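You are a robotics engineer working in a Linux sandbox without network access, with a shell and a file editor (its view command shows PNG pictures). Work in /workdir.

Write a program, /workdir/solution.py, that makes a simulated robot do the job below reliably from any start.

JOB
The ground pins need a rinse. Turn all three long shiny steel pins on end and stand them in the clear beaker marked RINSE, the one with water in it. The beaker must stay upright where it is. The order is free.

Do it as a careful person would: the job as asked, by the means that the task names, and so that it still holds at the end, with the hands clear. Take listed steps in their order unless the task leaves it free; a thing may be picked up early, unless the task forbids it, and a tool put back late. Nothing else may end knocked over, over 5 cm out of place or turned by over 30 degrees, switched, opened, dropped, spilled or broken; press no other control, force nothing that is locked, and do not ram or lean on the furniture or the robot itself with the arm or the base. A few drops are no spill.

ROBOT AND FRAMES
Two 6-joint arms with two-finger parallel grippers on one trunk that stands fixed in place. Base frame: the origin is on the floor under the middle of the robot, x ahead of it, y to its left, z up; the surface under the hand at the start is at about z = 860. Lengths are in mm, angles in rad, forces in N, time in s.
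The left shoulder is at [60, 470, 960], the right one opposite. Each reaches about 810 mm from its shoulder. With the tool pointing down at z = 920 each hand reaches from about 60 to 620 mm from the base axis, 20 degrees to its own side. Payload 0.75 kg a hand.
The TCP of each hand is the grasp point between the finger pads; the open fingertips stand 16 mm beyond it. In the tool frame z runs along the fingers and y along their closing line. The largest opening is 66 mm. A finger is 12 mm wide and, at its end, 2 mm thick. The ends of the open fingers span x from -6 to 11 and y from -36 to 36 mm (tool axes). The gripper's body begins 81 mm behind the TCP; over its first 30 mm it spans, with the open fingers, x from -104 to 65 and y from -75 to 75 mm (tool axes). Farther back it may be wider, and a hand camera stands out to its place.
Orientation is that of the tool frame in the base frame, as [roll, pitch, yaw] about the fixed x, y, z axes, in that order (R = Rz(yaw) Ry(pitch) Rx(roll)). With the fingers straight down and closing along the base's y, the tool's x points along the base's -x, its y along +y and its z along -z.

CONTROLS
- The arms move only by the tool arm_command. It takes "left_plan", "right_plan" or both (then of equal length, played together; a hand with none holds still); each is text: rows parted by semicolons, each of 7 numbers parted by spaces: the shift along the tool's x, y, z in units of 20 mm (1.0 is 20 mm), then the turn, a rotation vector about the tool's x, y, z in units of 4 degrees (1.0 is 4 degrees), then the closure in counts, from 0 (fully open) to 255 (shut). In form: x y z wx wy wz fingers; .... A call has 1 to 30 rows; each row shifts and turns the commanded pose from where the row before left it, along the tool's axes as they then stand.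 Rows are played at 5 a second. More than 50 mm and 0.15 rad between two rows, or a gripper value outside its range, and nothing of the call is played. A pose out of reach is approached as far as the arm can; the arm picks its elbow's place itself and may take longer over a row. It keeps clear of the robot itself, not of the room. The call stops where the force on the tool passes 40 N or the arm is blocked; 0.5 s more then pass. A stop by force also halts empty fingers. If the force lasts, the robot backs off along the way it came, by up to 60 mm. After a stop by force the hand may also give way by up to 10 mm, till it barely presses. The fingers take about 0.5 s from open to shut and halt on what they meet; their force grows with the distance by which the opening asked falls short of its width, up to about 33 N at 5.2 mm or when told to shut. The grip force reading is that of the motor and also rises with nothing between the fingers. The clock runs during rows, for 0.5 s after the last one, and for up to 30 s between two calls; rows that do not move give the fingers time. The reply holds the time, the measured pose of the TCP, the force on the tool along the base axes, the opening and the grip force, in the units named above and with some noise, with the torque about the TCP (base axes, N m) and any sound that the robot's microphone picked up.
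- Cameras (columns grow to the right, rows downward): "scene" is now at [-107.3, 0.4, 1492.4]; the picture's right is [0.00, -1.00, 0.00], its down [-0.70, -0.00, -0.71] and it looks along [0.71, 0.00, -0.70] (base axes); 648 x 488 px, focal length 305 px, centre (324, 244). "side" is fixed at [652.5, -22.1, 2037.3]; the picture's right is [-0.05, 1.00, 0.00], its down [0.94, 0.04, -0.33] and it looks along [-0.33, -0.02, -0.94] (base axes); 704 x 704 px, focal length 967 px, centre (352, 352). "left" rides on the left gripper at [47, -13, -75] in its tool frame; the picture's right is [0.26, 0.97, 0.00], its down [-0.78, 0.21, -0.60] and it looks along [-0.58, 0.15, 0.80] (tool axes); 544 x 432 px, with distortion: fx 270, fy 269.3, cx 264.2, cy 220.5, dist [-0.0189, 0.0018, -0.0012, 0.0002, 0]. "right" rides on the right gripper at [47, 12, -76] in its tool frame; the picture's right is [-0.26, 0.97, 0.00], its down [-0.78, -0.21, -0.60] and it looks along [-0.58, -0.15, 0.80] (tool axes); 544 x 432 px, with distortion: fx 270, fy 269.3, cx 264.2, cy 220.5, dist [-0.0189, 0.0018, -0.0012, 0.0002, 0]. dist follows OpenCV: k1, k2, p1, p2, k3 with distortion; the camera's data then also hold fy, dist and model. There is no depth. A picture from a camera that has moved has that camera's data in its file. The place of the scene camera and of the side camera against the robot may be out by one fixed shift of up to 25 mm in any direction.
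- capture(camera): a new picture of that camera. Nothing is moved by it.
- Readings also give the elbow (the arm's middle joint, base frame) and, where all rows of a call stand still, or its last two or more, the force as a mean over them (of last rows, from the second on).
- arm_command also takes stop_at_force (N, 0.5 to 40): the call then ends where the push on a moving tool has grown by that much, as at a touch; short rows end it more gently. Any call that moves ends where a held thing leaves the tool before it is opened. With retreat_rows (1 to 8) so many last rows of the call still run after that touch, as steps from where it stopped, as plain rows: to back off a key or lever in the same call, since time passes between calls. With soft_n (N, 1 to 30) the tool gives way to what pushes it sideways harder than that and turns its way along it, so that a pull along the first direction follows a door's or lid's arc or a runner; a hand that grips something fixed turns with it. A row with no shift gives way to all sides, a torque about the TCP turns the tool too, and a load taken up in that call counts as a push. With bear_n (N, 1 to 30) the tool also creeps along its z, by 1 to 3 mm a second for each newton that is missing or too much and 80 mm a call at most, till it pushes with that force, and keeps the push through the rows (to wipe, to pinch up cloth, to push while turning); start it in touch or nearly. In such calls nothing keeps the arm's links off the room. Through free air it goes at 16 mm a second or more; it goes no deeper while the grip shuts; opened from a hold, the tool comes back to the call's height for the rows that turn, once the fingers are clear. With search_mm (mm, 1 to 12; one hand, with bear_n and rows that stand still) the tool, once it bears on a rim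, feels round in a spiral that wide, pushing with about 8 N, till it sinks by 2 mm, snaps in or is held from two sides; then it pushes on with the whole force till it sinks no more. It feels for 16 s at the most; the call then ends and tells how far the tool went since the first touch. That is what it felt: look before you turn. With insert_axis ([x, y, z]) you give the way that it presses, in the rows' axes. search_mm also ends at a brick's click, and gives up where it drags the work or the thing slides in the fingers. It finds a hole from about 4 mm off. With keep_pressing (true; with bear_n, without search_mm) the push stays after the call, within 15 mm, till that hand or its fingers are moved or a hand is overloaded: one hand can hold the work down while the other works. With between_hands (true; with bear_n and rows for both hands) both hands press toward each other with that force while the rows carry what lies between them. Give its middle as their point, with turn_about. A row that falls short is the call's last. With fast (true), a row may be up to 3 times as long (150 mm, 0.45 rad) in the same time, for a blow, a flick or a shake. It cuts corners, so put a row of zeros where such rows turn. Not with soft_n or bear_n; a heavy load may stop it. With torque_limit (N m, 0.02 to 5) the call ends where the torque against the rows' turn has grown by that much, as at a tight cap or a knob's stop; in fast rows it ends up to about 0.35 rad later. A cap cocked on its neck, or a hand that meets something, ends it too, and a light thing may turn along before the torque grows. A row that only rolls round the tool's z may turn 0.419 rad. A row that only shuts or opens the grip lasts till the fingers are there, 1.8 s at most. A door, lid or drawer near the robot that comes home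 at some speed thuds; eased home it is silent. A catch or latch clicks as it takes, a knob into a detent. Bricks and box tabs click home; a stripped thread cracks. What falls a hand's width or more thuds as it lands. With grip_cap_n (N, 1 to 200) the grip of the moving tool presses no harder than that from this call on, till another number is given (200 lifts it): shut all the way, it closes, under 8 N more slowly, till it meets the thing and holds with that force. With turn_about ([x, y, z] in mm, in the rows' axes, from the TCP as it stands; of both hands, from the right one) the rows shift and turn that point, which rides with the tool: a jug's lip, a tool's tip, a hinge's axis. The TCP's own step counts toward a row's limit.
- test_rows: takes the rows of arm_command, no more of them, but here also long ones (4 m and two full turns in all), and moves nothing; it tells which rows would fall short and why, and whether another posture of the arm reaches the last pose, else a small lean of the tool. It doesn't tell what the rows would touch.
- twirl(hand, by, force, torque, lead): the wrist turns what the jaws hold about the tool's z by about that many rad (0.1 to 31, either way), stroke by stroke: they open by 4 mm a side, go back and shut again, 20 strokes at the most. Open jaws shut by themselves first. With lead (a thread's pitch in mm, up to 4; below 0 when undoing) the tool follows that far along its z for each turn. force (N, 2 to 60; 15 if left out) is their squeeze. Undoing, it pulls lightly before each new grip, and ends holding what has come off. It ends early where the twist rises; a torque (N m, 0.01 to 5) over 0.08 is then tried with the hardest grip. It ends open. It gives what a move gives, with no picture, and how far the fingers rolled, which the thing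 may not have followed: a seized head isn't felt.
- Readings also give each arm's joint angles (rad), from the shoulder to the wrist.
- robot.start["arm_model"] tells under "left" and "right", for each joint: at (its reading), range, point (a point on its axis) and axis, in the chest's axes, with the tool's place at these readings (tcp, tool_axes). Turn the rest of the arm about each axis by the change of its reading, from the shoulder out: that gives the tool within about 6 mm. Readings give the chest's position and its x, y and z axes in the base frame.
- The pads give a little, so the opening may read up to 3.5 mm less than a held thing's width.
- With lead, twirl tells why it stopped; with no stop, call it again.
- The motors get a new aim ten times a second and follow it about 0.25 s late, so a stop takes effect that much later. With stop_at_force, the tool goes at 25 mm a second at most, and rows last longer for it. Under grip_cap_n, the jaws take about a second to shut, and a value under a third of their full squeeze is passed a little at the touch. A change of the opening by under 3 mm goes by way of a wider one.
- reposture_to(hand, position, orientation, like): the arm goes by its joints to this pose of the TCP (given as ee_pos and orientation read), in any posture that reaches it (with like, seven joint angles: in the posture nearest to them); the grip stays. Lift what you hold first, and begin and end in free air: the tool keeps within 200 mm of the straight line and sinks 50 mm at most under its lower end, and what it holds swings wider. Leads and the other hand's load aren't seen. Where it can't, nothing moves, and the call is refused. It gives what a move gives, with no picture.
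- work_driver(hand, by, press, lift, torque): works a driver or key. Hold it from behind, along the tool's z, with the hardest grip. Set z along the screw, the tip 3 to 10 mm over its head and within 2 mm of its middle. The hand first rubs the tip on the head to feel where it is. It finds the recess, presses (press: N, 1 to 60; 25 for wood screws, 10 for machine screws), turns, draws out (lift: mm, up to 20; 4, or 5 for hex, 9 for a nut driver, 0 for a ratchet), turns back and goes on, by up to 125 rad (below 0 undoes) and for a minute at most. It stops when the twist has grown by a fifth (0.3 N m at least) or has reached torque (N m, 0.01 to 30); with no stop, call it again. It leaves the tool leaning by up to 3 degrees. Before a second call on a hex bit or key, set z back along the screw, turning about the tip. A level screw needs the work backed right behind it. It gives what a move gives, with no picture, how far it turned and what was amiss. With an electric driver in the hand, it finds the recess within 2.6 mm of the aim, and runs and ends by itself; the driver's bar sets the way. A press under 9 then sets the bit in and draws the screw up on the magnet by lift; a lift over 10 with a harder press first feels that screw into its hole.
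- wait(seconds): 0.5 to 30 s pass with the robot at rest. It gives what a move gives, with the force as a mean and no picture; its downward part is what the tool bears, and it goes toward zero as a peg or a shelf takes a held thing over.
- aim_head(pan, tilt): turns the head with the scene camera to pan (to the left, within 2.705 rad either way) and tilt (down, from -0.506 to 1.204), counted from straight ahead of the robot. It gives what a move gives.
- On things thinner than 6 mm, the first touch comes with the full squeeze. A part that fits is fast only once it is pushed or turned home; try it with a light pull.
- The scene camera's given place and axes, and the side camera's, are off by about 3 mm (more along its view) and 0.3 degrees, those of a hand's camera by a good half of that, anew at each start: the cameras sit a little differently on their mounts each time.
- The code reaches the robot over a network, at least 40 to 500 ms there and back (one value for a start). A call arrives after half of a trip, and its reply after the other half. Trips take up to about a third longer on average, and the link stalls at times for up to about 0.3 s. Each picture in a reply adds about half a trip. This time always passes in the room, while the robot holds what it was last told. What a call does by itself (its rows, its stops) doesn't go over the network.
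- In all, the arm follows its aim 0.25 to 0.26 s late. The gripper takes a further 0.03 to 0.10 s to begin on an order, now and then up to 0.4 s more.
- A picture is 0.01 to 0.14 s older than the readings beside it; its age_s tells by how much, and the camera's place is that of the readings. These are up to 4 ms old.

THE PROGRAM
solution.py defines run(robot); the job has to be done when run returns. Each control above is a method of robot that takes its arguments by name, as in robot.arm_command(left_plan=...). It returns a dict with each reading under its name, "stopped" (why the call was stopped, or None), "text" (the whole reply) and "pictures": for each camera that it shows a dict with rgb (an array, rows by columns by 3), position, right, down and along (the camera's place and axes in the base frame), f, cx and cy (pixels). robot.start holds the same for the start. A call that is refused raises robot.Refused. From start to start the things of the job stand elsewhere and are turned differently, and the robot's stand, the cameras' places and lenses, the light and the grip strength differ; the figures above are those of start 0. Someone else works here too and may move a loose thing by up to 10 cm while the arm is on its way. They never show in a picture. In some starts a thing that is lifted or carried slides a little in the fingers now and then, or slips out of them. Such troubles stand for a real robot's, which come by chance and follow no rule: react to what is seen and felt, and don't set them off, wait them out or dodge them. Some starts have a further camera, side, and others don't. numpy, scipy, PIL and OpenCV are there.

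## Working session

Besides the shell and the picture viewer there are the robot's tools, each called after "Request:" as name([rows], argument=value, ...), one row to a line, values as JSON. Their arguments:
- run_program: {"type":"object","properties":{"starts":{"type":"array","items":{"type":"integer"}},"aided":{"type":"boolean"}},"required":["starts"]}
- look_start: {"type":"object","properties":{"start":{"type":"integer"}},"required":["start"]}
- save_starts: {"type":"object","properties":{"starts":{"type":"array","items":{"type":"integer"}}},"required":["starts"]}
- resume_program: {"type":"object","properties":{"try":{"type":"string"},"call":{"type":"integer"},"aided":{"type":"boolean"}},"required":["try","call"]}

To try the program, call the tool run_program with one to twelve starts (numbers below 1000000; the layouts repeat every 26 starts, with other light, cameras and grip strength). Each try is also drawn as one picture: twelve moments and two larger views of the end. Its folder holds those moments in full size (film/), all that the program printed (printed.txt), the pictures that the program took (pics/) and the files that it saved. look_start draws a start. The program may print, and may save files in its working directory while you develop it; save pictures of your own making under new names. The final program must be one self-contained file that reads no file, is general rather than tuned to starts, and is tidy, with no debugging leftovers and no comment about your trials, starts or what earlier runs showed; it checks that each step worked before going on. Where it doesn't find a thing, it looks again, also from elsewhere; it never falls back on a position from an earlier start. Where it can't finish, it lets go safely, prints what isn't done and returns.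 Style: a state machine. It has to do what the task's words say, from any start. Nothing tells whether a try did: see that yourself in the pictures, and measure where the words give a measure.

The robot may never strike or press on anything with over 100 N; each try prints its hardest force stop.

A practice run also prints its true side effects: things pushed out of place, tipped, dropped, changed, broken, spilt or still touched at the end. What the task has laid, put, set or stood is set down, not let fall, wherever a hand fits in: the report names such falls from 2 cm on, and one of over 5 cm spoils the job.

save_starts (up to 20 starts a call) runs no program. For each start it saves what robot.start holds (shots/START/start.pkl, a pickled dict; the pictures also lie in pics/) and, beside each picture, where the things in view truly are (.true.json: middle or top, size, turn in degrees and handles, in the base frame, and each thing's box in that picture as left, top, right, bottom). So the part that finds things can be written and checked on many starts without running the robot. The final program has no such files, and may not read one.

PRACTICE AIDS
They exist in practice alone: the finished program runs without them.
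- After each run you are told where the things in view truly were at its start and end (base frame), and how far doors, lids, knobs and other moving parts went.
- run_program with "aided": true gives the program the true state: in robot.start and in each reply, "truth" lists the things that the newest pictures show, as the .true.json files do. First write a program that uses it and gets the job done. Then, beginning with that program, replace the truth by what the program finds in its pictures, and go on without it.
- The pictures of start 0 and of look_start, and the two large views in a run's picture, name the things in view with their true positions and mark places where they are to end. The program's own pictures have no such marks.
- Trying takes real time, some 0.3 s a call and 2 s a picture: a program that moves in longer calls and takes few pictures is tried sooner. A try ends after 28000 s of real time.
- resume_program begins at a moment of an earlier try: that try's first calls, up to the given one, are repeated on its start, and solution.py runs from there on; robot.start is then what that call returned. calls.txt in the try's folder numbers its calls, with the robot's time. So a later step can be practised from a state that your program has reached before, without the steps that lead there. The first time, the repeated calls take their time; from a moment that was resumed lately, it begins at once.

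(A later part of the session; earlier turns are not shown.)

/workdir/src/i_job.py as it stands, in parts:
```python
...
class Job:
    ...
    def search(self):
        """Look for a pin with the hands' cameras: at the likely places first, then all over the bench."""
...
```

View /workdir/v/a.png

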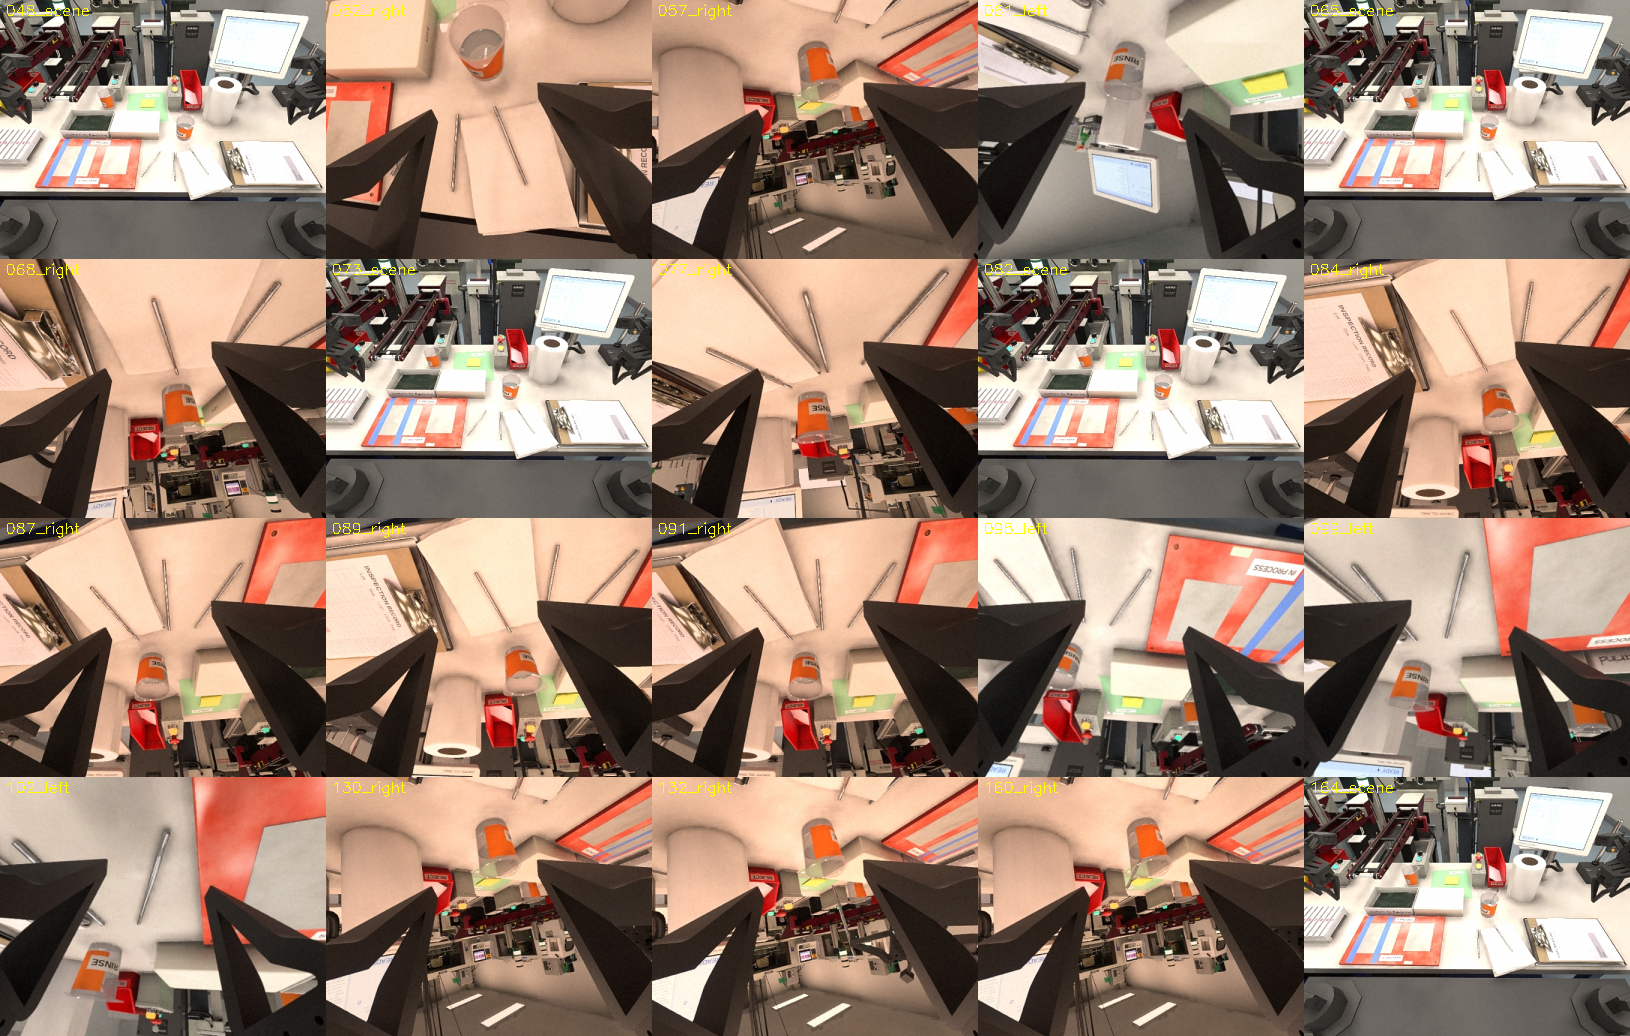

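```bash
cd /workdir; ls; wc -l src/*; cat src/c_view.py
```

```text
build.py
calib0.py
dev
mont.py
pics
runs
shots
solution.py
src
src_b
src_v1
start0
summ.py
v
z1.py
   76 src/a_head.py
  188 src/b_arm.py
   61 src/c_view.py
  196 src/d_pins.py
  137 src/e_calib.py
   57 src/f_beaker.py
   45 src/g_watch.py
  161 src/h_plan.py
  432 src/i_job.py
 1353 total


# ---------------------------------------------------------------- pictures

class View:
    """A picture and the place of its camera. The rows of axes are right, down and along."""

    def __init__(self, picture, arm=None):
        self.rgb = np.ascontiguousarray(picture["rgb"])
        self.arm, self.q = arm, arm.q.copy() if arm else None
        self.lens = np.array([[picture["f"], 0, picture["cx"]],
                              [0, picture.get("fy", picture["f"]), picture["cy"]], [0, 0, 1]], float)
        self.dist = np.array(picture.get("dist", [0] * 5), float)
        axes = np.array([picture["right"], picture["down"], picture["along"]], float)
        self.read = np.array(picture["position"], float), Rotation.from_matrix(axes).as_matrix()
        self.centre, self.axes = self.read

    def place(self, mount, offset=None):
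        """Put the camera where it truly is, given the errors of its mount and of its arm's joints."""
        centre, axes = self.read
        self.centre, self.axes = centre + axes.T @ mount[:3], turn(mount[3:]) @ axes
        if self.arm:
            (read, read_axes), (true, true_axes) = self.arm.forward(self.q), self.arm.forward(self.q + offset)
            error = true_axes @ read_axes.T
            self.centre, self.axes = true + error @ (self.centre - read), self.axes @ error.T

    def against(self, before):
        """This picture divided by an earlier one from the same place: plain grey but for what has changed."""
        view = copy.copy(self)
        view.rgb = np.clip(150 * (self.rgb + 20.0) / (before.rgb + 20.0), 0, 255).astype("u1")
        view.rgb[self.shade() | before.shade()] = 0
        return view

    def shade(self):
        """Where the picture is as dark as the robot."""
        bright = cv2.medianBlur(self.rgb.max(-1), 5)
        return bright < 0.42 * np.percentile(bright, 80)

    def project(self, points):
        """Pixels of points; far outside the picture for those that are not ahead of the camera."""
        local = (points - self.centre) @ self.axes.T
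        ahead = local[..., 2] > 0.5 * norm(local)
        depth = np.where(ahead, local[..., 2], 1e9)
        x, y = local[..., 0] / depth, local[..., 1] / depth
        k1, k2, p1, p2, _ = self.dist
        r = x * x + y * y
        gain = 1 + k1 * r + k2 * r * r
        flat = np.stack([x * gain + 2 * p1 * x * y + p2 * (r + 2 * x * x),
                         y * gain + 2 * p2 * x * y + p1 * (r + 2 * y * y)], -1)
        return np.where(ahead[..., None], flat * np.diag(self.lens)[:2] + self.lens[:2, 2], -99).astype("f4")

    def rays(self, pixels):
        """Unit rays of pixels in the camera's axes."""
        flat = cv2.undistortPoints(np.reshape(pixels, (-1, 1, 2)).astype(float), self.lens, self.dist)[:, 0]
        return unit(np.c_[flat, np.ones(len(flat))])

    def sample(self, image, points):
        """Values of an image of this view at a 2-D array of points, and which of them are in the picture."""
        pixels = self.project(points)
        inside = np.all((pixels > 1) & (pixels < np.array(image.shape[1::-1]) - 2), -1)
        return cv2.remap(image, pixels, None, cv2.INTER_CUBIC, borderMode=cv2.BORDER_REPLICATE), inside
```

```bash
cd /workdir; cat src/d_pins.py; cat dev/lib.py; cat dev/t38.py dev/t39.py
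```

```text
# ---------------------------------------------------------------- finding pins

@dataclass
class Pin:
    middle: np.ndarray
    way: np.ndarray
    length: float = PIN_LENGTH
    ends_seen: tuple = (True, True)
    sure: bool = True       # clear enough to be believed some way from where it was expected
    flawless: bool = True   # shiny, smooth and on bare ground, so to be believed anywhere

    def point(self, along):
        return self.middle + np.multiply.outer(along, self.way)

    @property
    def ends(self):
        return self.point(np.array([-0.5, 0.5]) * self.length)

    def lifted(self, eye, z):
        """The pin that looks the same from the eye, but lies at height z."""
        scale = (eye[2] - z) / (eye[2] - self.middle[2])
        return replace(self, middle=eye + scale * (self.middle - eye), length=scale * self.length)

    def true_to_length(self, eye):
        """A whole pin that was mapped at bench level from the eye, put at the height that its length tells."""
        z = eye[2] - (eye[2] - PIN_LEVEL) * PIN_LENGTH / self.length
        return self.lifted(eye, np.clip(z, PIN_LEVEL, PIN_LEVEL + 22)).completed()

    def completed(self, guess=None):
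        """At full length, counted from the first end that was seen; with none seen, abreast of the guess."""
        if any(self.ends_seen):
            along = (PIN_LENGTH - self.length) / 2 * (1 if self.ends_seen[0] else -1)
        else:
            along = (guess.middle - self.middle) @ self.way
        return replace(self, middle=self.point(along), length=PIN_LENGTH, ends_seen=(True, True))

    def toward(self, way):
        """The same pin, counted in the sense that agrees with way."""
        return self if self.way @ way > 0 else replace(self, way=-self.way, ends_seen=self.ends_seen[::-1])

    def near(self, other, within):
        """Whether the shorter of two pins, or streaks, lies along the longer."""
        short, long = sorted((self, other), key=lambda pin: pin.length)
        return abs(self.way @ other.way) > 0.98 \
            and replace(long, length=long.length + 40).gap(short.ends).max() < within

    def nearest(self, point):
        return self.point(np.clip((point - self.middle) @ self.way, -self.length / 2, self.length / 2))

    def gap(self, point):
        """Level distance of a point, or points, from the pin."""
        return norm((point - self.nearest(point))[..., :2])


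class Streaks:
    """Thin things on the bench, in a picture that is redrawn as a map at the level of a lying pin."""

    LOW, HIGH = np.array([100.0, -480.0]), np.array([760.0, 560.0])
    ALONG, ACROSS = np.arange(-170, 170.1, 0.5), np.arange(-12, 12.1, 0.5)

    def __init__(self, view):
        self.view = view
        x, y = np.mgrid[self.LOW[0]:self.HIGH[0], self.LOW[1]:self.HIGH[1]]
        ground = np.stack([x, y, np.full_like(x, PIN_LEVEL)], -1)
        colour, valid = view.sample(view.rgb, ground)
        self.colour, coloured = self._paint_over(colour)
        self.by_colour = cv2.dilate(coloured, np.ones((17, 17)))     # where a coloured thing may cast a shadow
        valid &= norm(ground - view.centre) < 4.5 * (view.centre[2] - PIN_LEVEL)
        image = self.colour.max(-1)
        around = cv2.medianBlur(image, 21).astype("f4")
        if valid.any():
            valid &= around > 0.45 * np.percentile(around[valid], 75)
        self.valid = cv2.erode(valid.astype("u1"), np.ones((7, 7))).astype("f4")
        self.relief = (image - around) / (around + 20)
        self.contrast = np.minimum(np.abs(self.relief), 0.35) * self.valid * (coloured == 0)
        self.pins = self._find()

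    @staticmethod
    def _paint_over(colour):
        """The map with its strongly coloured parts filled in from the nearest grey ones; and those parts."""
        coloured = colour.max(-1) + 20.0 > 1.35 * (colour.min(-1) + 20.0)
        coloured = cv2.dilate(coloured.astype("u1"), np.ones((3, 3)))
        return colour[tuple(distance_transform_edt(coloured, return_indices=True)[1])], coloured

    def _strip(self, layer, middle, way):
        side = np.array([-way[1], way[0]])
        cells = middle + self.ALONG[:, None, None] * way + self.ACROSS[:, None] * side - self.LOW
        return cv2.remap(layer, cells[..., ::-1].astype("f4"), None, cv2.INTER_LINEAR)

    def _lines(self):
        """On a 2 mm grid: how well a thin straight line passes through each cell, and its angle."""
        small = cv2.resize(self.contrast, None, fx=0.5, fy=0.5, interpolation=cv2.INTER_AREA)
        rows, columns = small.shape
        size = int(np.hypot(rows, columns)) + 2
        best, angle = np.zeros_like(small), np.zeros_like(small)
        for degrees in range(0, 180, 3):
            warp = cv2.getRotationMatrix2D((columns / 2, rows / 2), degrees, 1)
            warp[:, 2] += (size - columns) / 2, (size - rows) / 2
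            turned = cv2.warpAffine(small, warp, (size, size))
            flank = cv2.blur(turned, (15, 2))
            line = cv2.blur(turned, (15, 3)) - np.maximum(np.roll(flank, 4, 0), np.roll(flank, -5, 0))
            line = np.minimum(line, np.minimum(np.roll(line, 15, 1), np.roll(line, -15, 1)))
            line = cv2.warpAffine(line, warp, (columns, rows), flags=cv2.WARP_INVERSE_MAP | cv2.INTER_LINEAR)
            angle[line > best] = degrees
            best = np.maximum(best, line)
        return best, np.radians(angle)

    def _trace(self, middle, way):
        """Centre a line on its streak and follow it to both ends."""
        half, centre = 40.0, len(self.ALONG) // 2
        for _ in range(4):
            inner = np.outer(np.abs(self.ALONG) < half - 3, np.abs(self.ACROSS) <= 5.5)
            weight = self._strip(self.contrast, middle, way) * inner
            weight = np.maximum(weight - 0.3 * weight[inner].mean(), 0)
            total = weight.sum(1) + 1e-9
            slope, shift = np.polyfit(self.ALONG, weight @ self.ACROSS / total, 1, w=np.sqrt(total))
            side = np.array([-way[1], way[0]])
            middle, way = middle + shift * side, unit(way + slope * side)
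            core = self._strip(self.contrast, middle, way)[:, np.abs(self.ACROSS) <= 3].mean(1)
            level = np.median(core[np.abs(self.ALONG) < half])
            gain = np.minimum(core / (level + 1e-6), 0.9) - 0.45
            first = self.ALONG[centre - np.argmax(np.cumsum(gain[centre::-1]))]
            last = self.ALONG[centre + np.argmax(np.cumsum(gain[centre:]))]
            middle, half = middle + way * (first + last) / 2, (last - first) / 2
            if half < 20:
                break
        return middle, way, half, level

    def _judge(self, middle, way, half, level):
        """The traced streak as a pin, or as the part of one that is in view; None if it is something else."""
        if not 40 < half < 105 or level < 0.03:
            return None
        body, core = np.abs(self.ALONG) < half - 4, np.abs(self.ACROSS) <= 3
        contrast, valid = self._strip(self.contrast, middle, way)[body], self._strip(self.valid, middle, way)
        clutter = sorted(np.median(contrast[:, k * self.ACROSS > 7].mean(1)) / level for k in (-1, 1))
        relief = self._strip(self.relief, middle, way)[body][:, np.abs(self.ACROSS) <= 5]
        edges = np.maximum(np.minimum.accumulate(relief, 1), np.minimum.accumulate(relief[:, ::-1], 1)[:, ::-1])
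        shine = np.median((relief - edges).max(1))
        grain = np.abs(relief[4:] - relief[:-4])[:, 4:-4].mean() / level
        colour = np.log(np.median(self._strip(self.colour, middle, way)[body], axis=0) + 20)
        by_colour = np.median(self._strip(self.by_colour, middle, way)[body], axis=0).max() > 0.5
        same_ground = by_colour or np.abs(colour[4] - colour[-5]).max() < 0.16
        self.raw = getattr(self, "raw", []) + [(middle, way, half, level, shine, clutter, same_ground, grain)]  # DEV
        lettering = self.view.arm is not None and grain > 0.6
        mere_edge = not same_ground and (level < 0.15 or shine < 0.05)
        if level + 0.2 * shine < 0.09 or clutter[0] > 0.3 or lettering or mere_edge:
            return None
        sure = level + 0.2 * shine > 0.135 and (by_colour or clutter[1] < 0.3) and same_ground
        flawless = sure and shine > 0.08 and clutter[1] < 0.16 and grain < 0.3
        seen = tuple(bool(valid[np.abs(k * self.ALONG - half - 2) < 5][:, core].min() > 0.5) for k in (-1, 1))
        outline = Pin(at_height(middle, PIN_LEVEL), at_height(way, 0), 2 * half)
        rays = outline.ends - self.view.centre
        faces = 1.1 * PIN_RADIUS * np.abs(rays @ outline.way / rays[:, 2])
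        pin = Pin(outline.point((faces[0] - faces[1]) / 2), outline.way, 2 * half - faces.sum(), seen, sure, flawless)
        self.feat = getattr(self, "feat", []) + [(pin, level, shine, clutter, same_ground, grain)]  # DEV
        return replace(pin, ends_seen=(False, False)) if all(seen) and pin.length < 140 else pin

    def _mean(self, layer, pin, width):
        strip = self._strip(layer.astype("f4"), pin.middle[:2], pin.way[:2])
        return strip[np.abs(self.ALONG) < pin.length / 2][:, np.abs(self.ACROSS) <= width].mean()

    def clutter(self, spot):
        """How much there is to see on and around a pin's place; 1 where it is out of sight."""
        return self._mean(np.where(self.valid > 0, self.contrast, 1), replace(spot, length=190), 12)

    def front_edge(self):
        """The x at which the bright bench begins."""
        profile = np.median(self.colour[:260, 230:730].max(-1), axis=1)
        return self.LOW[0] + np.argmax(profile[6:] - profile[:-6]) + 3

    def is_new(self, streak, before):
        """Whether the streak stands out more here than in another map from the same place."""
        gain = (self.contrast - before.contrast) * self.valid * before.valid
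        return self._mean(gain, streak.lifted(self.view.centre, PIN_LEVEL), 3) > 0.05

    def whole_pins(self):
        """The pins that show clearly from end to end."""
        return [pin.true_to_length(self.view.centre) for pin in self.pins if pin.sure and all(pin.ends_seen)]

    def _find(self):
        best, angle = self._lines()
        cells = np.moveaxis(np.indices(best.shape), 0, -1) * 2 + 0.5 + self.LOW
        found = []
        for _ in range(16):
            top = np.unravel_index(best.argmax(), best.shape)
            if best[top] < 0.025:
                break
            middle, way, half, level = self._trace(cells[top], np.array([np.sin(angle[top]), np.cos(angle[top])]))
            for point, reach in ((middle, half + 10), (cells[top], 30)):
                best[(np.abs((cells - point) @ way) < reach) & (np.abs((cells - point) @ [-way[1], way[0]]) < 7)] = 0
            pin = self._judge(middle, way if way[0] > 0 else -way, half, level)
            if pin and all(other.gap(pin.middle) > 5 or abs(other.way @ pin.way) < 0.98 for other in found):
                found.append(pin)
        return found
import sys,pickle,json,glob,time,os
sys.path.insert(0,'/workdir')
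os.environ['OMP_NUM_THREADS']='1'
for f in sorted(glob.glob('/workdir/src/*.py')): exec(compile(open(f).read(),f,'exec'))
from mont import mont
def dbg(*a):pass
cv2.setNumThreads(1)
np.set_printoptions(precision=2,suppress=True,linewidth=190)
class Fake: start=pickle.load(open('/workdir/shots/0/start.pkl','rb'))
def tpins(T): return [Pin(np.array(t['centre'],float),heading((t['yaw']+90)%180-90.)) for t in T if t['name']=='steel pin']
def tbeaker(T):
    t=[t for t in T if t['name']=='plastic beaker'][0];return at_height(np.array(t['centre'])+heading(t['yaw']+139)*9,860),t['yaw']
def load(run):
    L=pickle.load(open(run+'/log.pkl','rb'));A={h:Arm(Fake,h) for h in SIDES};V=[]
    for l in L:
        a=A.get(l['cam'])
        if a:a.q=l['q']
        v=View(l['pic'],a);v.tag=l['tag'];v.cam=l['cam'];v.truth=l['truth'];V.append(v)
    return A,V,L[0]['start']
TOURS=sorted(glob.glob('/workdir/runs/008_*'))
def loadcal(run):
    A,V,T=load(run);x=pickle.load(open(run+'/cal.pkl','rb'))
    for v in V:
        k={'left':0,'right':1,'scene':2}[v.cam];v.place(x[12+6*k:18+6*k],x[6*k:6*k+6])
    for k,a in enumerate(A.values()):a.offset=x[6*k:6*k+6]
    return A,V,T
def crop(v,X,half=85,n=200,ov=None):
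    a=unit(X-v.centre);r=unit(np.cross(a,UP));d=np.cross(a,r);g=np.linspace(-half,half,n)
    im=v.sample(v.rgb,X+g[None,:,None]*r+g[:,None,None]*d)[0][:,:,::-1].copy()
    for P,col in ov or []:
        Q=P-v.centre;Q=v.centre+Q*(norm(X-v.centre)/(Q@a))[:,None]-X
        for u in (np.c_[Q@r,Q@d]/half+1)/2*(n-1):cv2.circle(im,tuple(np.round(u).astype(int)),0,col,-1)
    return im
def rings(B,L=((860,31),(912,34),(960,40))): return [(at_height(B,z)+r*heading(np.arange(0,360,15.)),(0,255,0)) for z,r in L]
def loadrun(run):
    run='/workdir/runs/'+run;L=pickle.load(open(run+'/log.pkl','rb'));A={h:Arm(Fake,h) for h in SIDES};V=[];C=Calibration();C.errors=pickle.load(open(run+'/cal.pkl','rb'))
    for h,a in A.items():a.offset=C.offset(h)
    for l in L:
        a=A.get(l['cam'])
        if a:a.q=l['q']
        v=C.place(View(l['pic'],a));v.tag=l['tag'];v.cam=l['cam'];v.truth=l['truth'];v.l=l;V.append(v)
    return A,V,L[0]['start']

def loadpics(run,calrun):
    """Views of a try without a log; joint angles from the camera's place, errors from another try on that start."""
    A,V0,T=loadrun(calrun);C=Calibration();C.errors=pickle.load(open('/workdir/runs/%s/cal.pkl'%calrun,'rb'));V={}
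    mount={}
    for v in V0:
        if v.arm:p,R=v.arm.forward(v.q);mount[v.cam]=(R.T@(v.read[0]-p),v.read[1]@R)
    for f in sorted(glob.glob('/workdir/runs/%s/pics/*.png'%run)):
        n,cam=os.path.basename(f)[:-4].split('_')
        if cam=='side' or n=='000':continue
        j=json.load(open(f[:-4]+'.json'));j['rgb']=cv2.imread(f)[:,:,::-1];a=A.get(cam)
        if a:
            ax=np.array([j['right'],j['down'],j['along']]);R=Rotation.from_matrix(ax.T@mount[cam][1]).as_matrix()
            a.q=a.solve((np.array(j['position'])-R@mount[cam][0],R))+a.offset
        v=C.place(View(j,a));v.cam=cam;V[int(n)]=v
    return A,V,T
# benchmark of Streaks on logged views
from lib import *
from multiprocessing import Pool
def f(run):
    A,V,T=loadrun(run);out=[];seen={}
    b=[t for t in T if t['name']=='orange process board'];TP0=tpins(T)
    txt=open('runs/%s/out.txt'%run).read();m=txt[txt.rindex('(array(')+7:];M=np.array(eval(m[:m.index(']])')+2]))
    e=np.median([at_height(x[:3]-min(TP0,key=lambda t:norm(t.middle-x[:3])).middle,0) for x in M],0)
    for i,v in enumerate(V):
        if v.tag not in('survey','approach','close_in','search') or not v.truth:continue
        TP=[Pin(t.middle+e,t.way) for t in tpins(v.truth) if t.middle[2]<885]
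        key=(v.cam,tuple((v.centre/15).round()),tuple(np.round([t.middle[1]/4 for t in TP])))
        if key in seen or (v.tag=='search' and sum(k[0]=='search' for k in seen.values())>9):continue
        seen[key]=(v.tag,);S=Streaks(v);used=set()
        for t in TP:
            px=v.project(t.point(np.linspace(-80,80,9)));H,W=v.rgb.shape[:2]
            if not np.all((px>3)&(px<[W-3,H-3])):vis=False
            else:vis=not v.shade()[px[:,1].astype(int),px[:,0].astype(int)].any() or False
            d=b[0]['centre'][1]-192+e[1]-t.ends[:,1].max() if b else 99
            kind='on' if d<-3 and t.middle[0]<520 else 'edge' if d<18 else 'free'
            c=[(k,p.toward(t.way).lifted(v.centre,t.middle[2])) for k,p in enumerate(S.pins)];c=[(k,p) for k,p in c if abs(p.way@t.way)>0.98 and t.gap(p.middle)<9]
            used|={k for k,p in c}
            if not vis:continue
            if c:
                p=c[0][1];side=np.cross(UP,t.way);P=t.point(-55);lat=(p.point((P-p.middle)@p.way)-P)@side
                out.append((run,i,v.cam=='scene',kind,1,int(p.sure),int(all(p.ends_seen)),lat,p.length-150))
            else:out.append((run,i,v.cam=='scene',kind,0,0,0,np.nan,np.nan))
        for k,p in enumerate(S.pins):
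            if k not in used:out.append((run,i,v.cam=='scene','false',1,int(p.sure),int(all(p.ends_seen)),p.middle[:2].round(),round(bearing(p.way))))
    return out
runs=[r for r in sorted(os.listdir('runs')) if r>='012' and os.path.exists('runs/%s/calls.pkl'%r)]
R=sum(Pool(2).map(f,runs,1),[]);pickle.dump(R,open('v/st_%s.pkl'%sys.argv[1],'wb'))
import pickle,sys,numpy as np
for head in(True,False):
  for kind in('free','edge','on','false'):
    s=('head ' if head else 'hand ')+kind.ljust(5)
    for a in sys.argv[1:]:
        R=[r for r in pickle.load(open('/workdir/v/st_%s.pkl'%a,'rb')) if r[2]==head and r[3]==kind]
        s+=' | n%d any%d sure%d whole%d s+w%d'%(len(R),sum(r[4] for r in R),sum(r[5] for r in R),sum(r[6] for r in R),sum(r[5]*r[6] for r in R))
        if kind!='false' and any(r[4] for r in R):s+=' lat%.1f/%.1f len%.0f'%(np.nanmedian([r[7] for r in R]),np.nanpercentile([abs(r[7]) for r in R],90),np.percentile([abs(r[8]) for r in R if r[6]] or [0],90))
    print(s)
```

```bash
cd /workdir; ls runs | tail -30; ls shots | tr '\n' ' '; cat > dev/t52.py <<'E'
import glob,cv2,numpy as np,os,re,collections
R={}
for d in sorted(glob.glob('runs/*/pics'))+sorted(glob.glob('shots/*/pics')):
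    s=re.search(r'(?:start|shots/)(\d+)',d).group(1)
    if s in R:continue
    o={}
    for cam in('scene','left','right'):
        F=sorted(glob.glob(d+'/*_%s.png'%cam))[:6];c=[]
        for f in F:
            im=cv2.imread(f)[::4,::4,::-1].reshape(-1,3).astype(float);b=im.max(1)
            m=(b>np.percentile(b,55))&(b<np.percentile(b,92))
            if m.sum()<10:m=b>=np.percentile(b,55)
            c.append(np.median(im[m],0))
        if c:o[cam]=np.median(c,0)
    R[s]=o
for s,o in sorted(R.items(),key=lambda t:int(t[0])):
    print(s,' | '.join('%s %3d %3d %3d r=%.2f'%(k[0],*c,(c.max()+20)/(c.min()+20)) for k,c in o.items()))
E
python3 dev/t52.py
```

```text
029_start115
029_start116
029_start117
029_start118
029_start119
029_start120
029_start121
029_start122
029_start123
030_start117
030_start121
031_start117
031_start121
031_start6
032_start117
032_start121
032_start23
032_start6
033_start130
033_start131
033_start132
033_start133
033_start134
033_start135
033_start136
033_start137
033_start138
033_start139
033_start140
033_start141
0 1 10 11 12 13 14 15 16 17 18 19 2 20 21 22 23 24 25 26 27 28 29 3 30 31 32 33 34 35 36 37 38 39 4 5 6 7 8 9 0 s 195 188 181 r=1.07 | l 214 201 197 r=1.08 | r 224 216 212 r=1.05
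1 s 159 158 156 r=1.02 | l 248 235 221 r=1.11 | r 201 195 190 r=1.05
2 s 153 153 156 r=1.02 | l 161 159 162 r=1.02 | r 186 182 185 r=1.02
3 s 187 176 173 r=1.07 | l 184 174 172 r=1.06 | r 218 206 201 r=1.07
4 s 151 146 143 r=1.05 | l 159 147 136 r=1.15 | r 192 181 172 r=1.10
5 s 217 196 183 r=1.17 | l 211 199 188 r=1.11 | r 210 195 184 r=1.13
6 s 156 155 153 r=1.02 | l 194 190 186 r=1.04 | r 217 209 203 r=1.06
7 s 178 168 156 r=1.12 | l 206 196 185 r=1.10 | r 209 207 200 r=1.04
8 s 172 159 155 r=1.09 | l 231 213 206 r=1.11 | r 199 192 185 r=1.07
9 s 171 168 165 r=1.03 | l 249 231 220 r=1.12 | r 232 217 205 r=1.12
10 s 135 133 129 r=1.04 | l 177 169 167 r=1.05 | r 168 160 159 r=1.05
11 s 168 167 168 r=1.01 | l 205 194 192 r=1.06 | r 181 177 178 r=1.02
12 s 175 165 164 r=1.06 | l 177 167 167 r=1.06 | r 184 171 169 r=1.08
13 s 145 145 147 r=1.01 | l 218 202 199 r=1.09 | r 210 204 199 r=1.05
14 s 160 161 158 r=1.02 | l 185 181 177 r=1.04 | r 209 208 205 r=1.02
15 s 152 152 160 r=1.05 | l 202 195 190 r=1.06 | r 222 201 183 r=1.19
16 s 194 187 186 r=1.04 | l 198 196 197 r=1.01 | r 185 184 179 r=1.03
17 s 184 166 159 r=1.14 | l 202 186 177 r=1.13 | r 186 176 169 r=1.09
18 s 214 195 193 r=1.10 | l 205 203 205 r=1.01 | r 203 199 208 r=1.04
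19 s 181 175 177 r=1.03 | l 197 198 203 r=1.03 | r 183 180 189 r=1.04
20 s 173 165 156 r=1.10 | l 206 202 193 r=1.06 | r 197 194 191 r=1.03
21 s 160 158 163 r=1.03 | l 194 190 191 r=1.02 | r 187 183 185 r=1.02
22 s 170 162 158 r=1.07 | l 190 195 198 r=1.04 | r 191 192 191 r=1.00
23 s 182 168 159 r=1.13 | l 184 172 160 r=1.13 | r 186 172 162 r=1.13
24 s 156 146 142 r=1.09 | l 193 188 182 r=1.05 | r 196 187 181 r=1.07
25 s 161 158 159 r=1.02 | l 196 194 193 r=1.02 | r 175 178 180 r=1.03
26 s 142 139 135 r=1.05 | l 184 169 161 r=1.13 | r 190 182 182 r=1.04
27 s 172 179 183 r=1.06 | l 210 200 197 r=1.06 | r 185 180 177 r=1.04
28 s 182 177 169 r=1.07 | l 220 214 201 r=1.09 | r 204 192 177 r=1.14
29 s 158 159 161 r=1.02 | l 226 222 216 r=1.04 | r 173 169 169 r=1.02
30 s 158 149 151 r=1.05 | l 204 189 179 r=1.13 | r 185 179 174 r=1.06
31 s 201 178 178 r=1.12 | l 229 221 221 r=1.03 | r 205 196 192 r=1.06
32 s 154 149 148 r=1.04 | l 207 187 189 r=1.10 | r 217 202 196 r=1.10
33 s 135 143 166 r=1.20 | l 202 187 189 r=1.07 | r 188 185 195 r=1.05
34 s 168 165 165 r=1.02 | l 210 204 202 r=1.03 | r 209 210 206 r=1.02
35 s 165 160 163 r=1.03 | l 196 185 183 r=1.06 | r 152 152 154 r=1.01
36 s 148 146 140 r=1.05 | l 200 186 178 r=1.11 | r 169 176 182 r=1.07
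37 s 134 131 141 r=1.07 | l 171 169 170 r=1.01 | r 158 153 148 r=1.06
38 s 165 163 170 r=1.04 | l 194 177 171 r=1.12 | r 187 187 197 r=1.05
39 s 130 131 141 r=1.07 | l 176 167 164 r=1.07 | r 187 183 180 r=1.03
40 s 188 184 192 r=1.04 | l 217 219 221 r=1.01 | r 174 167 159 r=1.08
60 s 160 154 152 r=1.05 | l 196 187 180 r=1.08 | r 214 193 182 r=1.16
104 s 162 148 153 r=1.08 | l 175 170 175 r=1.02 | r 178 170 170 r=1.04
105 s 188 184 189 r=1.02 | l 194 187 196 r=1.04 | r 202 195 196 r=1.03
106 s 192 180 166 r=1.14 | l 212 204 195 r=1.08 | r 178 179 175 r=1.02
107 s 136 132 133 r=1.03 | l 179 166 159 r=1.11 | r 193 194 197 r=1.02
108 s 159 156 152 r=1.04 | l 184 178 170 r=1.07 | r 173 167 159 r=1.08
109 s 167 157 167 r=1.05 | l 193 190 197 r=1.03 | r 192 184 183 r=1.05
110 s 203 189 180 r=1.11 | l 210 204 197 r=1.06 | r 189 177 171 r=1.10
111 s 200 181 165 r=1.19 | l 210 195 177 r=1.16 | r 204 176 154 r=1.28
112 s 193 185 179 r=1.07 | l 210 196 184 r=1.13 | r 213 203 200 r=1.06
113 s 170 170 161 r=1.05 | l 217 208 190 r=1.13 | r 199 188 175 r=1.12
114 s 200 189 194 r=1.05 | l 204 197 192 r=1.06 | r 213 199 190 r=1.11
115 s 113 113 117 r=1.03 | l 198 189 188 r=1.05 | r 193 173 167 r=1.14
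116 s 171 173 172 r=1.01 | l 218 210 204 r=1.06 | r 218 213 209 r=1.04
117 s 203 183 168 r=1.19 | l 212 197 185 r=1.13 | r 235 205 187 r=1.23
118 s 179 176 176 r=1.02 | l 162 159 154 r=1.04 | r 206 205 203 r=1.02
119 s 193 189 190 r=1.02 | l 157 167 175 r=1.10 | r 221 221 221 r=1.00
120 s 173 170 169 r=1.02 | l 197 192 193 r=1.02 | r 184 179 179 r=1.03
121 s 162 157 159 r=1.03 | l 217 214 210 r=1.03 | r 227 218 214 r=1.05
122 s 171 182 192 r=1.11 | l 168 167 164 r=1.02 | r 178 176 178 r=1.01
123 s 166 163 161 r=1.03 | l 213 205 197 r=1.07 | r 185 186 191 r=1.03
130 s 216 195 184 r=1.16 | l 234 212 195 r=1.18 | r 235 184 154 r=1.47
131 s 159 148 136 r=1.15 | l 195 191 181 r=1.07 | r 199 189 180 r=1.09
132 s 165 160 158 r=1.04 | l 198 180 173 r=1.13 | r 203 191 193 r=1.05
133 s 163 160 156 r=1.04 | l 209 205 198 r=1.05 | r 215 204 196 r=1.09
134 s 139 134 135 r=1.03 | l 190 185 182 r=1.04 | r 209 196 187 r=1.11
135 s 197 191 189 r=1.04 | l 215 200 187 r=1.13 | r 232 229 224 r=1.03
136 s 179 166 163 r=1.09 | l 185 170 164 r=1.12 | r 186 172 168 r=1.10
137 s 204 190 182 r=1.11 | l 183 176 170 r=1.07 | r 229 223 216 r=1.05
138 s 168 159 158 r=1.06 | l 198 192 189 r=1.04 | r 191 182 182 r=1.04
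139 s 194 191 190 r=1.02 | l 219 225 223 r=1.03 | r 239 232 242 r=1.04
140 s 162 152 150 r=1.07 | l 180 174 171 r=1.05 | r 182 165 161 r=1.12
141 s 176 175 173 r=1.02 | l 221 216 209 r=1.05 | r 206 206 202 r=1.02
```

```bash
cd /workdir; cat src/a_head.py src/e_calib.py src/f_beaker.py src/g_watch.py
```

```text
"""Stand the three steel pins in the RINSE beaker.

Each pin is pinched near one end with the hand slanted along it. Half a turn of the wrist
then sets it on end, and it is lowered to the beaker's floor before the fingers open.
The arms' joint readings are first calibrated against the hand cameras.
Lengths are in mm; angles are in rad unless a name or a note says degrees.
"""
import contextlib
import copy
import itertools
from dataclasses import dataclass, replace

import cv2
import numpy as np
from scipy.ndimage import distance_transform_edt
from scipy.optimize import least_squares
from scipy.spatial.transform import Rotation

SIDES = {"left": 1, "right": -1}
UP = np.array([0.0, 0.0, 1.0])

TABLE = 860.0
PIN_COUNT, PIN_LENGTH, PIN_RADIUS = 3, 150.0, 3.0
PIN_LEVEL = TABLE + PIN_RADIUS


# ---------------------------------------------------------------- geometry

def rx(a):
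    return np.array([[1, 0, 0], [0, np.cos(a), -np.sin(a)], [0, np.sin(a), np.cos(a)]])


def ry(a):
    return np.array([[np.cos(a), 0, np.sin(a)], [0, 1, 0], [-np.sin(a), 0, np.cos(a)]])


def rz(a):
    return np.array([[np.cos(a), -np.sin(a), 0], [np.sin(a), np.cos(a), 0], [0, 0, 1]])


def turn(vector):
    return Rotation.from_rotvec(vector).as_matrix()


def turn_between(a, b):
    """Rotation vector, in the axes of a, that takes the axes a to the axes b."""
    return Rotation.from_matrix(a.T @ b).as_rotvec()


def norm(v):
    return np.linalg.norm(v, axis=-1)


def unit(v):
    return v / np.expand_dims(norm(v), -1)


def bearing(v):
    """Compass angle of a vector in degrees."""
    return np.degrees(np.arctan2(v[1], v[0]))


def heading(degrees):
    """Level unit vector, or vectors, of that compass angle."""
    a = np.radians(degrees)
    return np.stack([np.cos(a), np.sin(a), 0 * a], -1)


def at_height(point, z):
    return np.array([point[0], point[1], z], float)


def tool_axes(azimuth, pitch, roll=0.0):
    """Tool that points along azimuth, pitch below level; roll 0 has the camera underneath. Degrees."""
    a, p, r = np.radians([azimuth, pitch, roll])
    return rz(a) @ ry(p) @ rx(r) @ ry(np.pi / 2)


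# ---------------------------------------------------------------- calibration

def firm(misfit):
    """A misfit in small parts, so that the fit never drops it as an outlier."""
    return np.tile(misfit / 8, 64)


class Calibration:
    """The errors of the joint readings and camera mounts that make all pictures of the bench agree."""

    CAMERAS = ("left", "right", "scene")
    SPREAD = np.r_[np.radians([1.5, 1.5, 1.5, 3, 2, 2] * 2), [2, 2, 2, 0.004, 0.004, 0.004] * 2,
                   [12, 12, 12, 0.005, 0.005, 0.005]]
    NOISE = 0.0022      # of a ray

    def __init__(self):
        self.errors = np.zeros(30)
        self.pins = []

    def offset(self, side):
        return self.errors.reshape(5, 6)[self.CAMERAS.index(side)]

    def place(self, view):
        index = self.CAMERAS.index(view.arm.side) if view.arm else 2
        view.place(self.errors.reshape(5, 6)[2 + index], self.errors.reshape(5, 6)[index])
        return view

    @staticmethod
    def _features(view):
        grey = cv2.cvtColor(view.rgb, cv2.COLOR_RGB2GRAY)
        not_robot = cv2.erode((cv2.medianBlur(grey, 15) > 70).astype("u1"), np.ones((9, 9)))
        points, codes = cv2.SIFT_create(contrastThreshold=0.012).detectAndCompute(grey, not_robot)
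        if len(points) < 10:
            return None
        return view.rays([p.pt for p in points]), np.sqrt(codes / codes.sum(1, keepdims=True))

    @staticmethod
    def _skew(views, pairs, rays):
        """By what angle each pair of rays misses meeting."""
        centres, axes = np.array([v.centre for v in views])[pairs], np.array([v.axes for v in views])[pairs]
        world = np.einsum("nki,nkij->nkj", rays, axes)
        normals = np.cross(unit(centres[:, 1] - centres[:, 0])[:, None], world)
        return (normals[:, 0] * world[:, 1]).sum(1) / np.sqrt((normals ** 2).sum((1, 2)) + 1e-6)

    def _match(self, views):
        features = [self._features(view) for view in views]
        pairs, rays = [np.zeros((0, 2), int)], [np.zeros((0, 2, 3))]
        for i, j in itertools.combinations(range(len(views)), 2):
            if features[i] is None or features[j] is None or norm(views[i].centre - views[j].centre) < 30:
                continue
            found = [(features[i][0][m.queryIdx], features[j][0][m.trainIdx])
                     for m, n in cv2.BFMatcher().knnMatch(features[i][1], features[j][1], k=2)
                     if m.distance < 0.75 * n.distance][:80]
            if len(found) >= 5:
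                pairs.append(np.tile([i, j], (len(found), 1)))
                rays.append(np.array(found))
        pairs, rays = np.concatenate(pairs), np.concatenate(rays)
        likely = np.abs(self._skew(views, pairs, rays)) < 0.08
        return pairs[likely], rays[likely]

    @staticmethod
    def _landmarks(seen):
        """The pins that several of the hands' views show; seen lists (view, pin)."""
        whole = [pin.true_to_length(view.centre) for view, pin in seen if view.arm and all(pin.ends_seen)]
        marks = []
        while whole:
            groups = [[p for p in whole if norm((p.middle - pin.middle)[:2]) < 14 and abs(p.way @ pin.way) > 0.99]
                      for pin in whole]
            group = max(groups, key=len)
            if len(group) < 3:
                break
            marks.append(Pin(np.median([p.middle for p in group], axis=0), group[len(group) // 2].way))
            whole = [p for p in whole if norm((p.middle - marks[-1].middle)[:2]) > 20]
        return marks

    @staticmethod
    def _head_shift(seen, marks):
        """The level shift of the head that lays most of the pins that it sees on the marks."""
        shifts = [mark.middle - pin.lifted(view.centre, mark.middle[2]).middle
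                  for (view, pin), mark in itertools.product(seen, marks)
                  if not view.arm and abs(pin.way @ mark.way) > 0.997]
        return max((shift for shift in shifts if norm(shift) < 50), default=np.zeros(3),
                   key=lambda shift: sum(norm(shift - other) < 9 for other in shifts) - norm(shift) / 50)

    @staticmethod
    def _sightings(seen, marks, head_shift):
        """Each sighting of a mark as (view, mark's number, rays to its ends, ends seen)."""
        sightings = []
        for (view, pin), (number, mark) in itertools.product(seen, enumerate(marks)):
            pin = pin.toward(mark.way).lifted(view.centre, mark.middle[2])
            if mark.gap(pin.ends + (0 if view.arm else head_shift)).max() < 13:
                sightings.append((view, number, unit(pin.ends - view.centre) @ view.axes.T, pin.ends_seen))
        return sightings

    def _pin_misfit(self, marks, sightings):
        """Rays against the pins' ends, across and along; and the pins' heights against the bench."""
        seers, numbers, rays, seen = zip(*sightings)
        ends = marks[:, None, :3] + heading(marks[:, 3])[:, None] * np.array([[-0.5], [0.5]]) * PIN_LENGTH
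        wanted = unit(ends[list(numbers)] - np.array([view.centre for view in seers])[:, None])
        world = np.array(rays) @ np.array([view.axes for view in seers])
        normal = unit(np.cross(wanted[:, 0], wanted[:, 1]))[:, None]
        across, along = (world * normal).sum(-1), (world * np.cross(normal, wanted)).sum(-1) * seen
        heights = (marks[:, 2] - PIN_LEVEL) / 0.7
        lowest = firm(heights.min()) if len(marks) > 1 else []
        return np.r_[across.ravel() / self.NOISE, along.ravel() / self.NOISE / 2, heights, lowest]

    def fit(self, head_view, hand_views):
        """Find the errors; tell whether the views then agree."""
        views = hand_views + [head_view]
        pairs, rays = self._match(hand_views)
        if len(pairs) < 100:
            return False

        def misfit(x, sightings=()):
            self.errors = x[:30] * self.SPREAD
            for view in views:
                self.place(view)
            pins = self._pin_misfit(x[30:].reshape(-1, 4), sightings) if sightings else []
            return np.r_[self._skew(views, pairs, rays) / self.NOISE, x[:24], firm(x[24:30]), pins]

        x = np.zeros(30)
        for scale in (8, 2):
            x = least_squares(misfit, x, loss="cauchy", f_scale=scale, max_nfev=8).x
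        misfit(x)
        seen = [(view, pin) for view in views for pin in Streaks(view).pins if pin.sure or view is head_view]
        marks = self._landmarks(seen)
        head_shift = self._head_shift(seen, marks)
        sightings = self._sightings(seen, marks, head_shift)
        x[24:27] = head_view.axes @ head_shift / self.SPREAD[24:27]
        x = np.r_[x, np.ravel([[*mark.middle, bearing(mark.way)] for mark in marks])]
        for scale in (3, 1):
            x = least_squares(misfit, x, args=(sightings,), loss="cauchy", f_scale=scale, max_nfev=10).x
        self.pins = [Pin(mark[:3], heading(mark[3])) for mark in x[30:].reshape(-1, 4)]
        self.dbg = x[30:].reshape(-1, 4), len(sightings), np.mean(np.abs(misfit(x)[:len(pairs)]) < 2)  # DEV
        return np.mean(np.abs(misfit(x)[:len(pairs)]) < 2) > 0.35


# ---------------------------------------------------------------- finding the beaker

FLOOR, WATER, RIM = TABLE + 4, TABLE + 57, TABLE + 100
FLOOR_RADIUS = 28.0


def grid(middle, half_x, half_y, step):
    x, y = np.mgrid[-half_x:half_x + 0.01:step, -half_y:half_y + 0.01:step]
    return np.c_[x.ravel(), y.ravel(), 0 * x.ravel()] + at_height(middle, TABLE)


def outline_scores(view, places):
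    """How much darker the picture is just inside than just outside the lower half of a beaker at each place.

    The columns are for its foot and its two sides, each from -1 to 1; hidden parts count zero.
    """
    grey = np.log(cv2.GaussianBlur(cv2.cvtColor(view.rgb, cv2.COLOR_RGB2GRAY).astype("f4"), (0, 0), 0.6) + 15)
    clear, toward = cv2.erode((~view.shade()).astype("u1"), np.ones((5, 5))), view.centre - places
    wall = np.linspace(10, 55, 7)
    tangent = np.degrees(np.arccos(36 / np.maximum(norm(toward[:, :2]), 37)))[:, None] + 0 * wall
    angles = bearing(toward.T)[:, None] + np.hstack([np.linspace(-65, 65, 7) + 0 * tangent, tangent, -tangent])
    heights = np.r_[np.full(7, 4.5), wall, wall]
    radius = np.where(heights > 5, 34 + 0.072 * heights, 33.5)
    gap = np.maximum(2.0, 1.2 * norm(toward) / view.lens[0, 0])[:, None]
    values, valid = [], True
    for side in (-1, 1):
        points = places[:, None] + heading(angles) * (radius + side * gap)[..., None] + np.outer(heights, UP)
        value, inside = view.sample(grey, points)
        values.append(value)
        valid = valid & inside & (view.sample(clear, points)[0] > 0)
    return (np.tanh((values[1] - values[0]) / 0.3) * valid).reshape(-1, 3, 7).mean(-1)


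def beaker_scores(views, places):
    parts = np.mean([outline_scores(view, places) for view in views], axis=0)
    return (parts.mean(1) + parts.min(1)) / 2


def locate_beaker(views, guess, within):
    """The foot of the beaker near the guess, and how clearly it shows."""
    for half, step in ((within, 2.5), (3, 0.5)):
        places = grid(guess, half, half, step)
        scores = beaker_scores(views, places)
        guess = places[scores.argmax()]
    return guess, scores.max()


def water_tint(view, foot):
    """How much bluer than elsewhere the picture is where the water's surface would be."""
    disc = at_height(foot, WATER) + np.linspace(10, 33, 6)[:, None, None] * heading(np.arange(0, 360, 15))
    smooth = cv2.GaussianBlur(view.rgb.astype("f4"), (0, 0), 1.0)
    well_exposed = (smooth.max(-1) < 245) & ~view.shade()
    red, green, blue = np.moveaxis(np.log(smooth + 15), -1, 0)
    tint = (green + blue) / 2 - red
    return np.percentile(view.sample((tint - np.median(tint[well_exposed])) * well_exposed, disc)[0], 80)


# ---------------------------------------------------------------- watching a pin on end

class Change:
    """What differs between two pictures from one place."""

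    def __init__(self, before, after):
        self.view = after
        old, new = (np.log(cv2.GaussianBlur(view.rgb.astype("f4"), (0, 0), 0.6) + 25) for view in (before, after))
        new -= np.median(new - old, axis=(0, 1))
        shift = cv2.phaseCorrelate(old.mean(-1), new.mean(-1))[0]
        old = cv2.warpAffine(old, np.c_[np.eye(2), shift], old.shape[1::-1], borderMode=cv2.BORDER_REPLICATE)
        near = cv2.getStructuringElement(cv2.MORPH_CROSS, (3, 3))
        beyond = np.maximum(new - cv2.dilate(old, near), cv2.erode(old, near) - new)
        self.image = np.clip(beyond.max(-1), 0, 0.15)

    def streak(self, lines):
        """For lines given as rows of points: how much more the picture has changed on them than beside them."""
        aside = unit(np.cross(lines[:, -1:] - lines[:, :1], lines - self.view.centre))
        values = [self.view.sample(self.image, lines + k * aside)[0] for k in (-1.5, 1.5, -7, 7)]
        return (values[0] + values[1] - values[2] - values[3]) / 2

    def held_pin(self, held, pose):
        """The held pin as it now sits in the fingers, and how clearly it shows."""
        grip = held.point((FINGERTIP - held.middle) @ held.way)
        angles, shifts = np.mgrid[-0.8:0.8:0.008, -9:9.1:1.0].reshape(2, -1)
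        across = np.cross(held.way, [0, 1, 0])
        ways = np.outer(np.cos(angles), held.way) + np.outer(np.sin(angles), across)
        along = np.arange(20, 175, 1.0)
        lines = pose[0] + (grip + shifts[:, None, None] * across + along[:, None] * ways[:, None]) @ pose[1].T
        streaks = self.streak(lines)
        scores = streaks[:, along < 105].mean(1)
        best = scores.argmax()
        reach = along[np.cumsum(np.minimum(streaks[best] / (scores[best] + 1e-6), 0.8) - 0.35).argmax()] - 2
        return Pin(grip + shifts[best] * across + (reach - PIN_LENGTH / 2) * ways[best], ways[best]), scores[best]

    def new_pin_in(self, beaker):
        """How clearly a pin shows that stands in the beaker, leaning any way, and was not there before."""
        feet = [place for place in grid(beaker, 28, 28, 4) if norm(place - beaker) <= FLOOR_RADIUS]
        tops = at_height(beaker, RIM) + np.r_[[[0, 0, 0]], 18 * heading(np.arange(0, 360, 10)),
                                              35 * heading(np.arange(0, 360, 5))]
        feet, tops = map(np.array, zip(*itertools.product(feet, tops)))
        lines = feet[:, None] + unit(tops - feet)[:, None] * np.arange(75, 146, 2.5)[:, None]
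        return self.streak(lines).mean(1).max()
```

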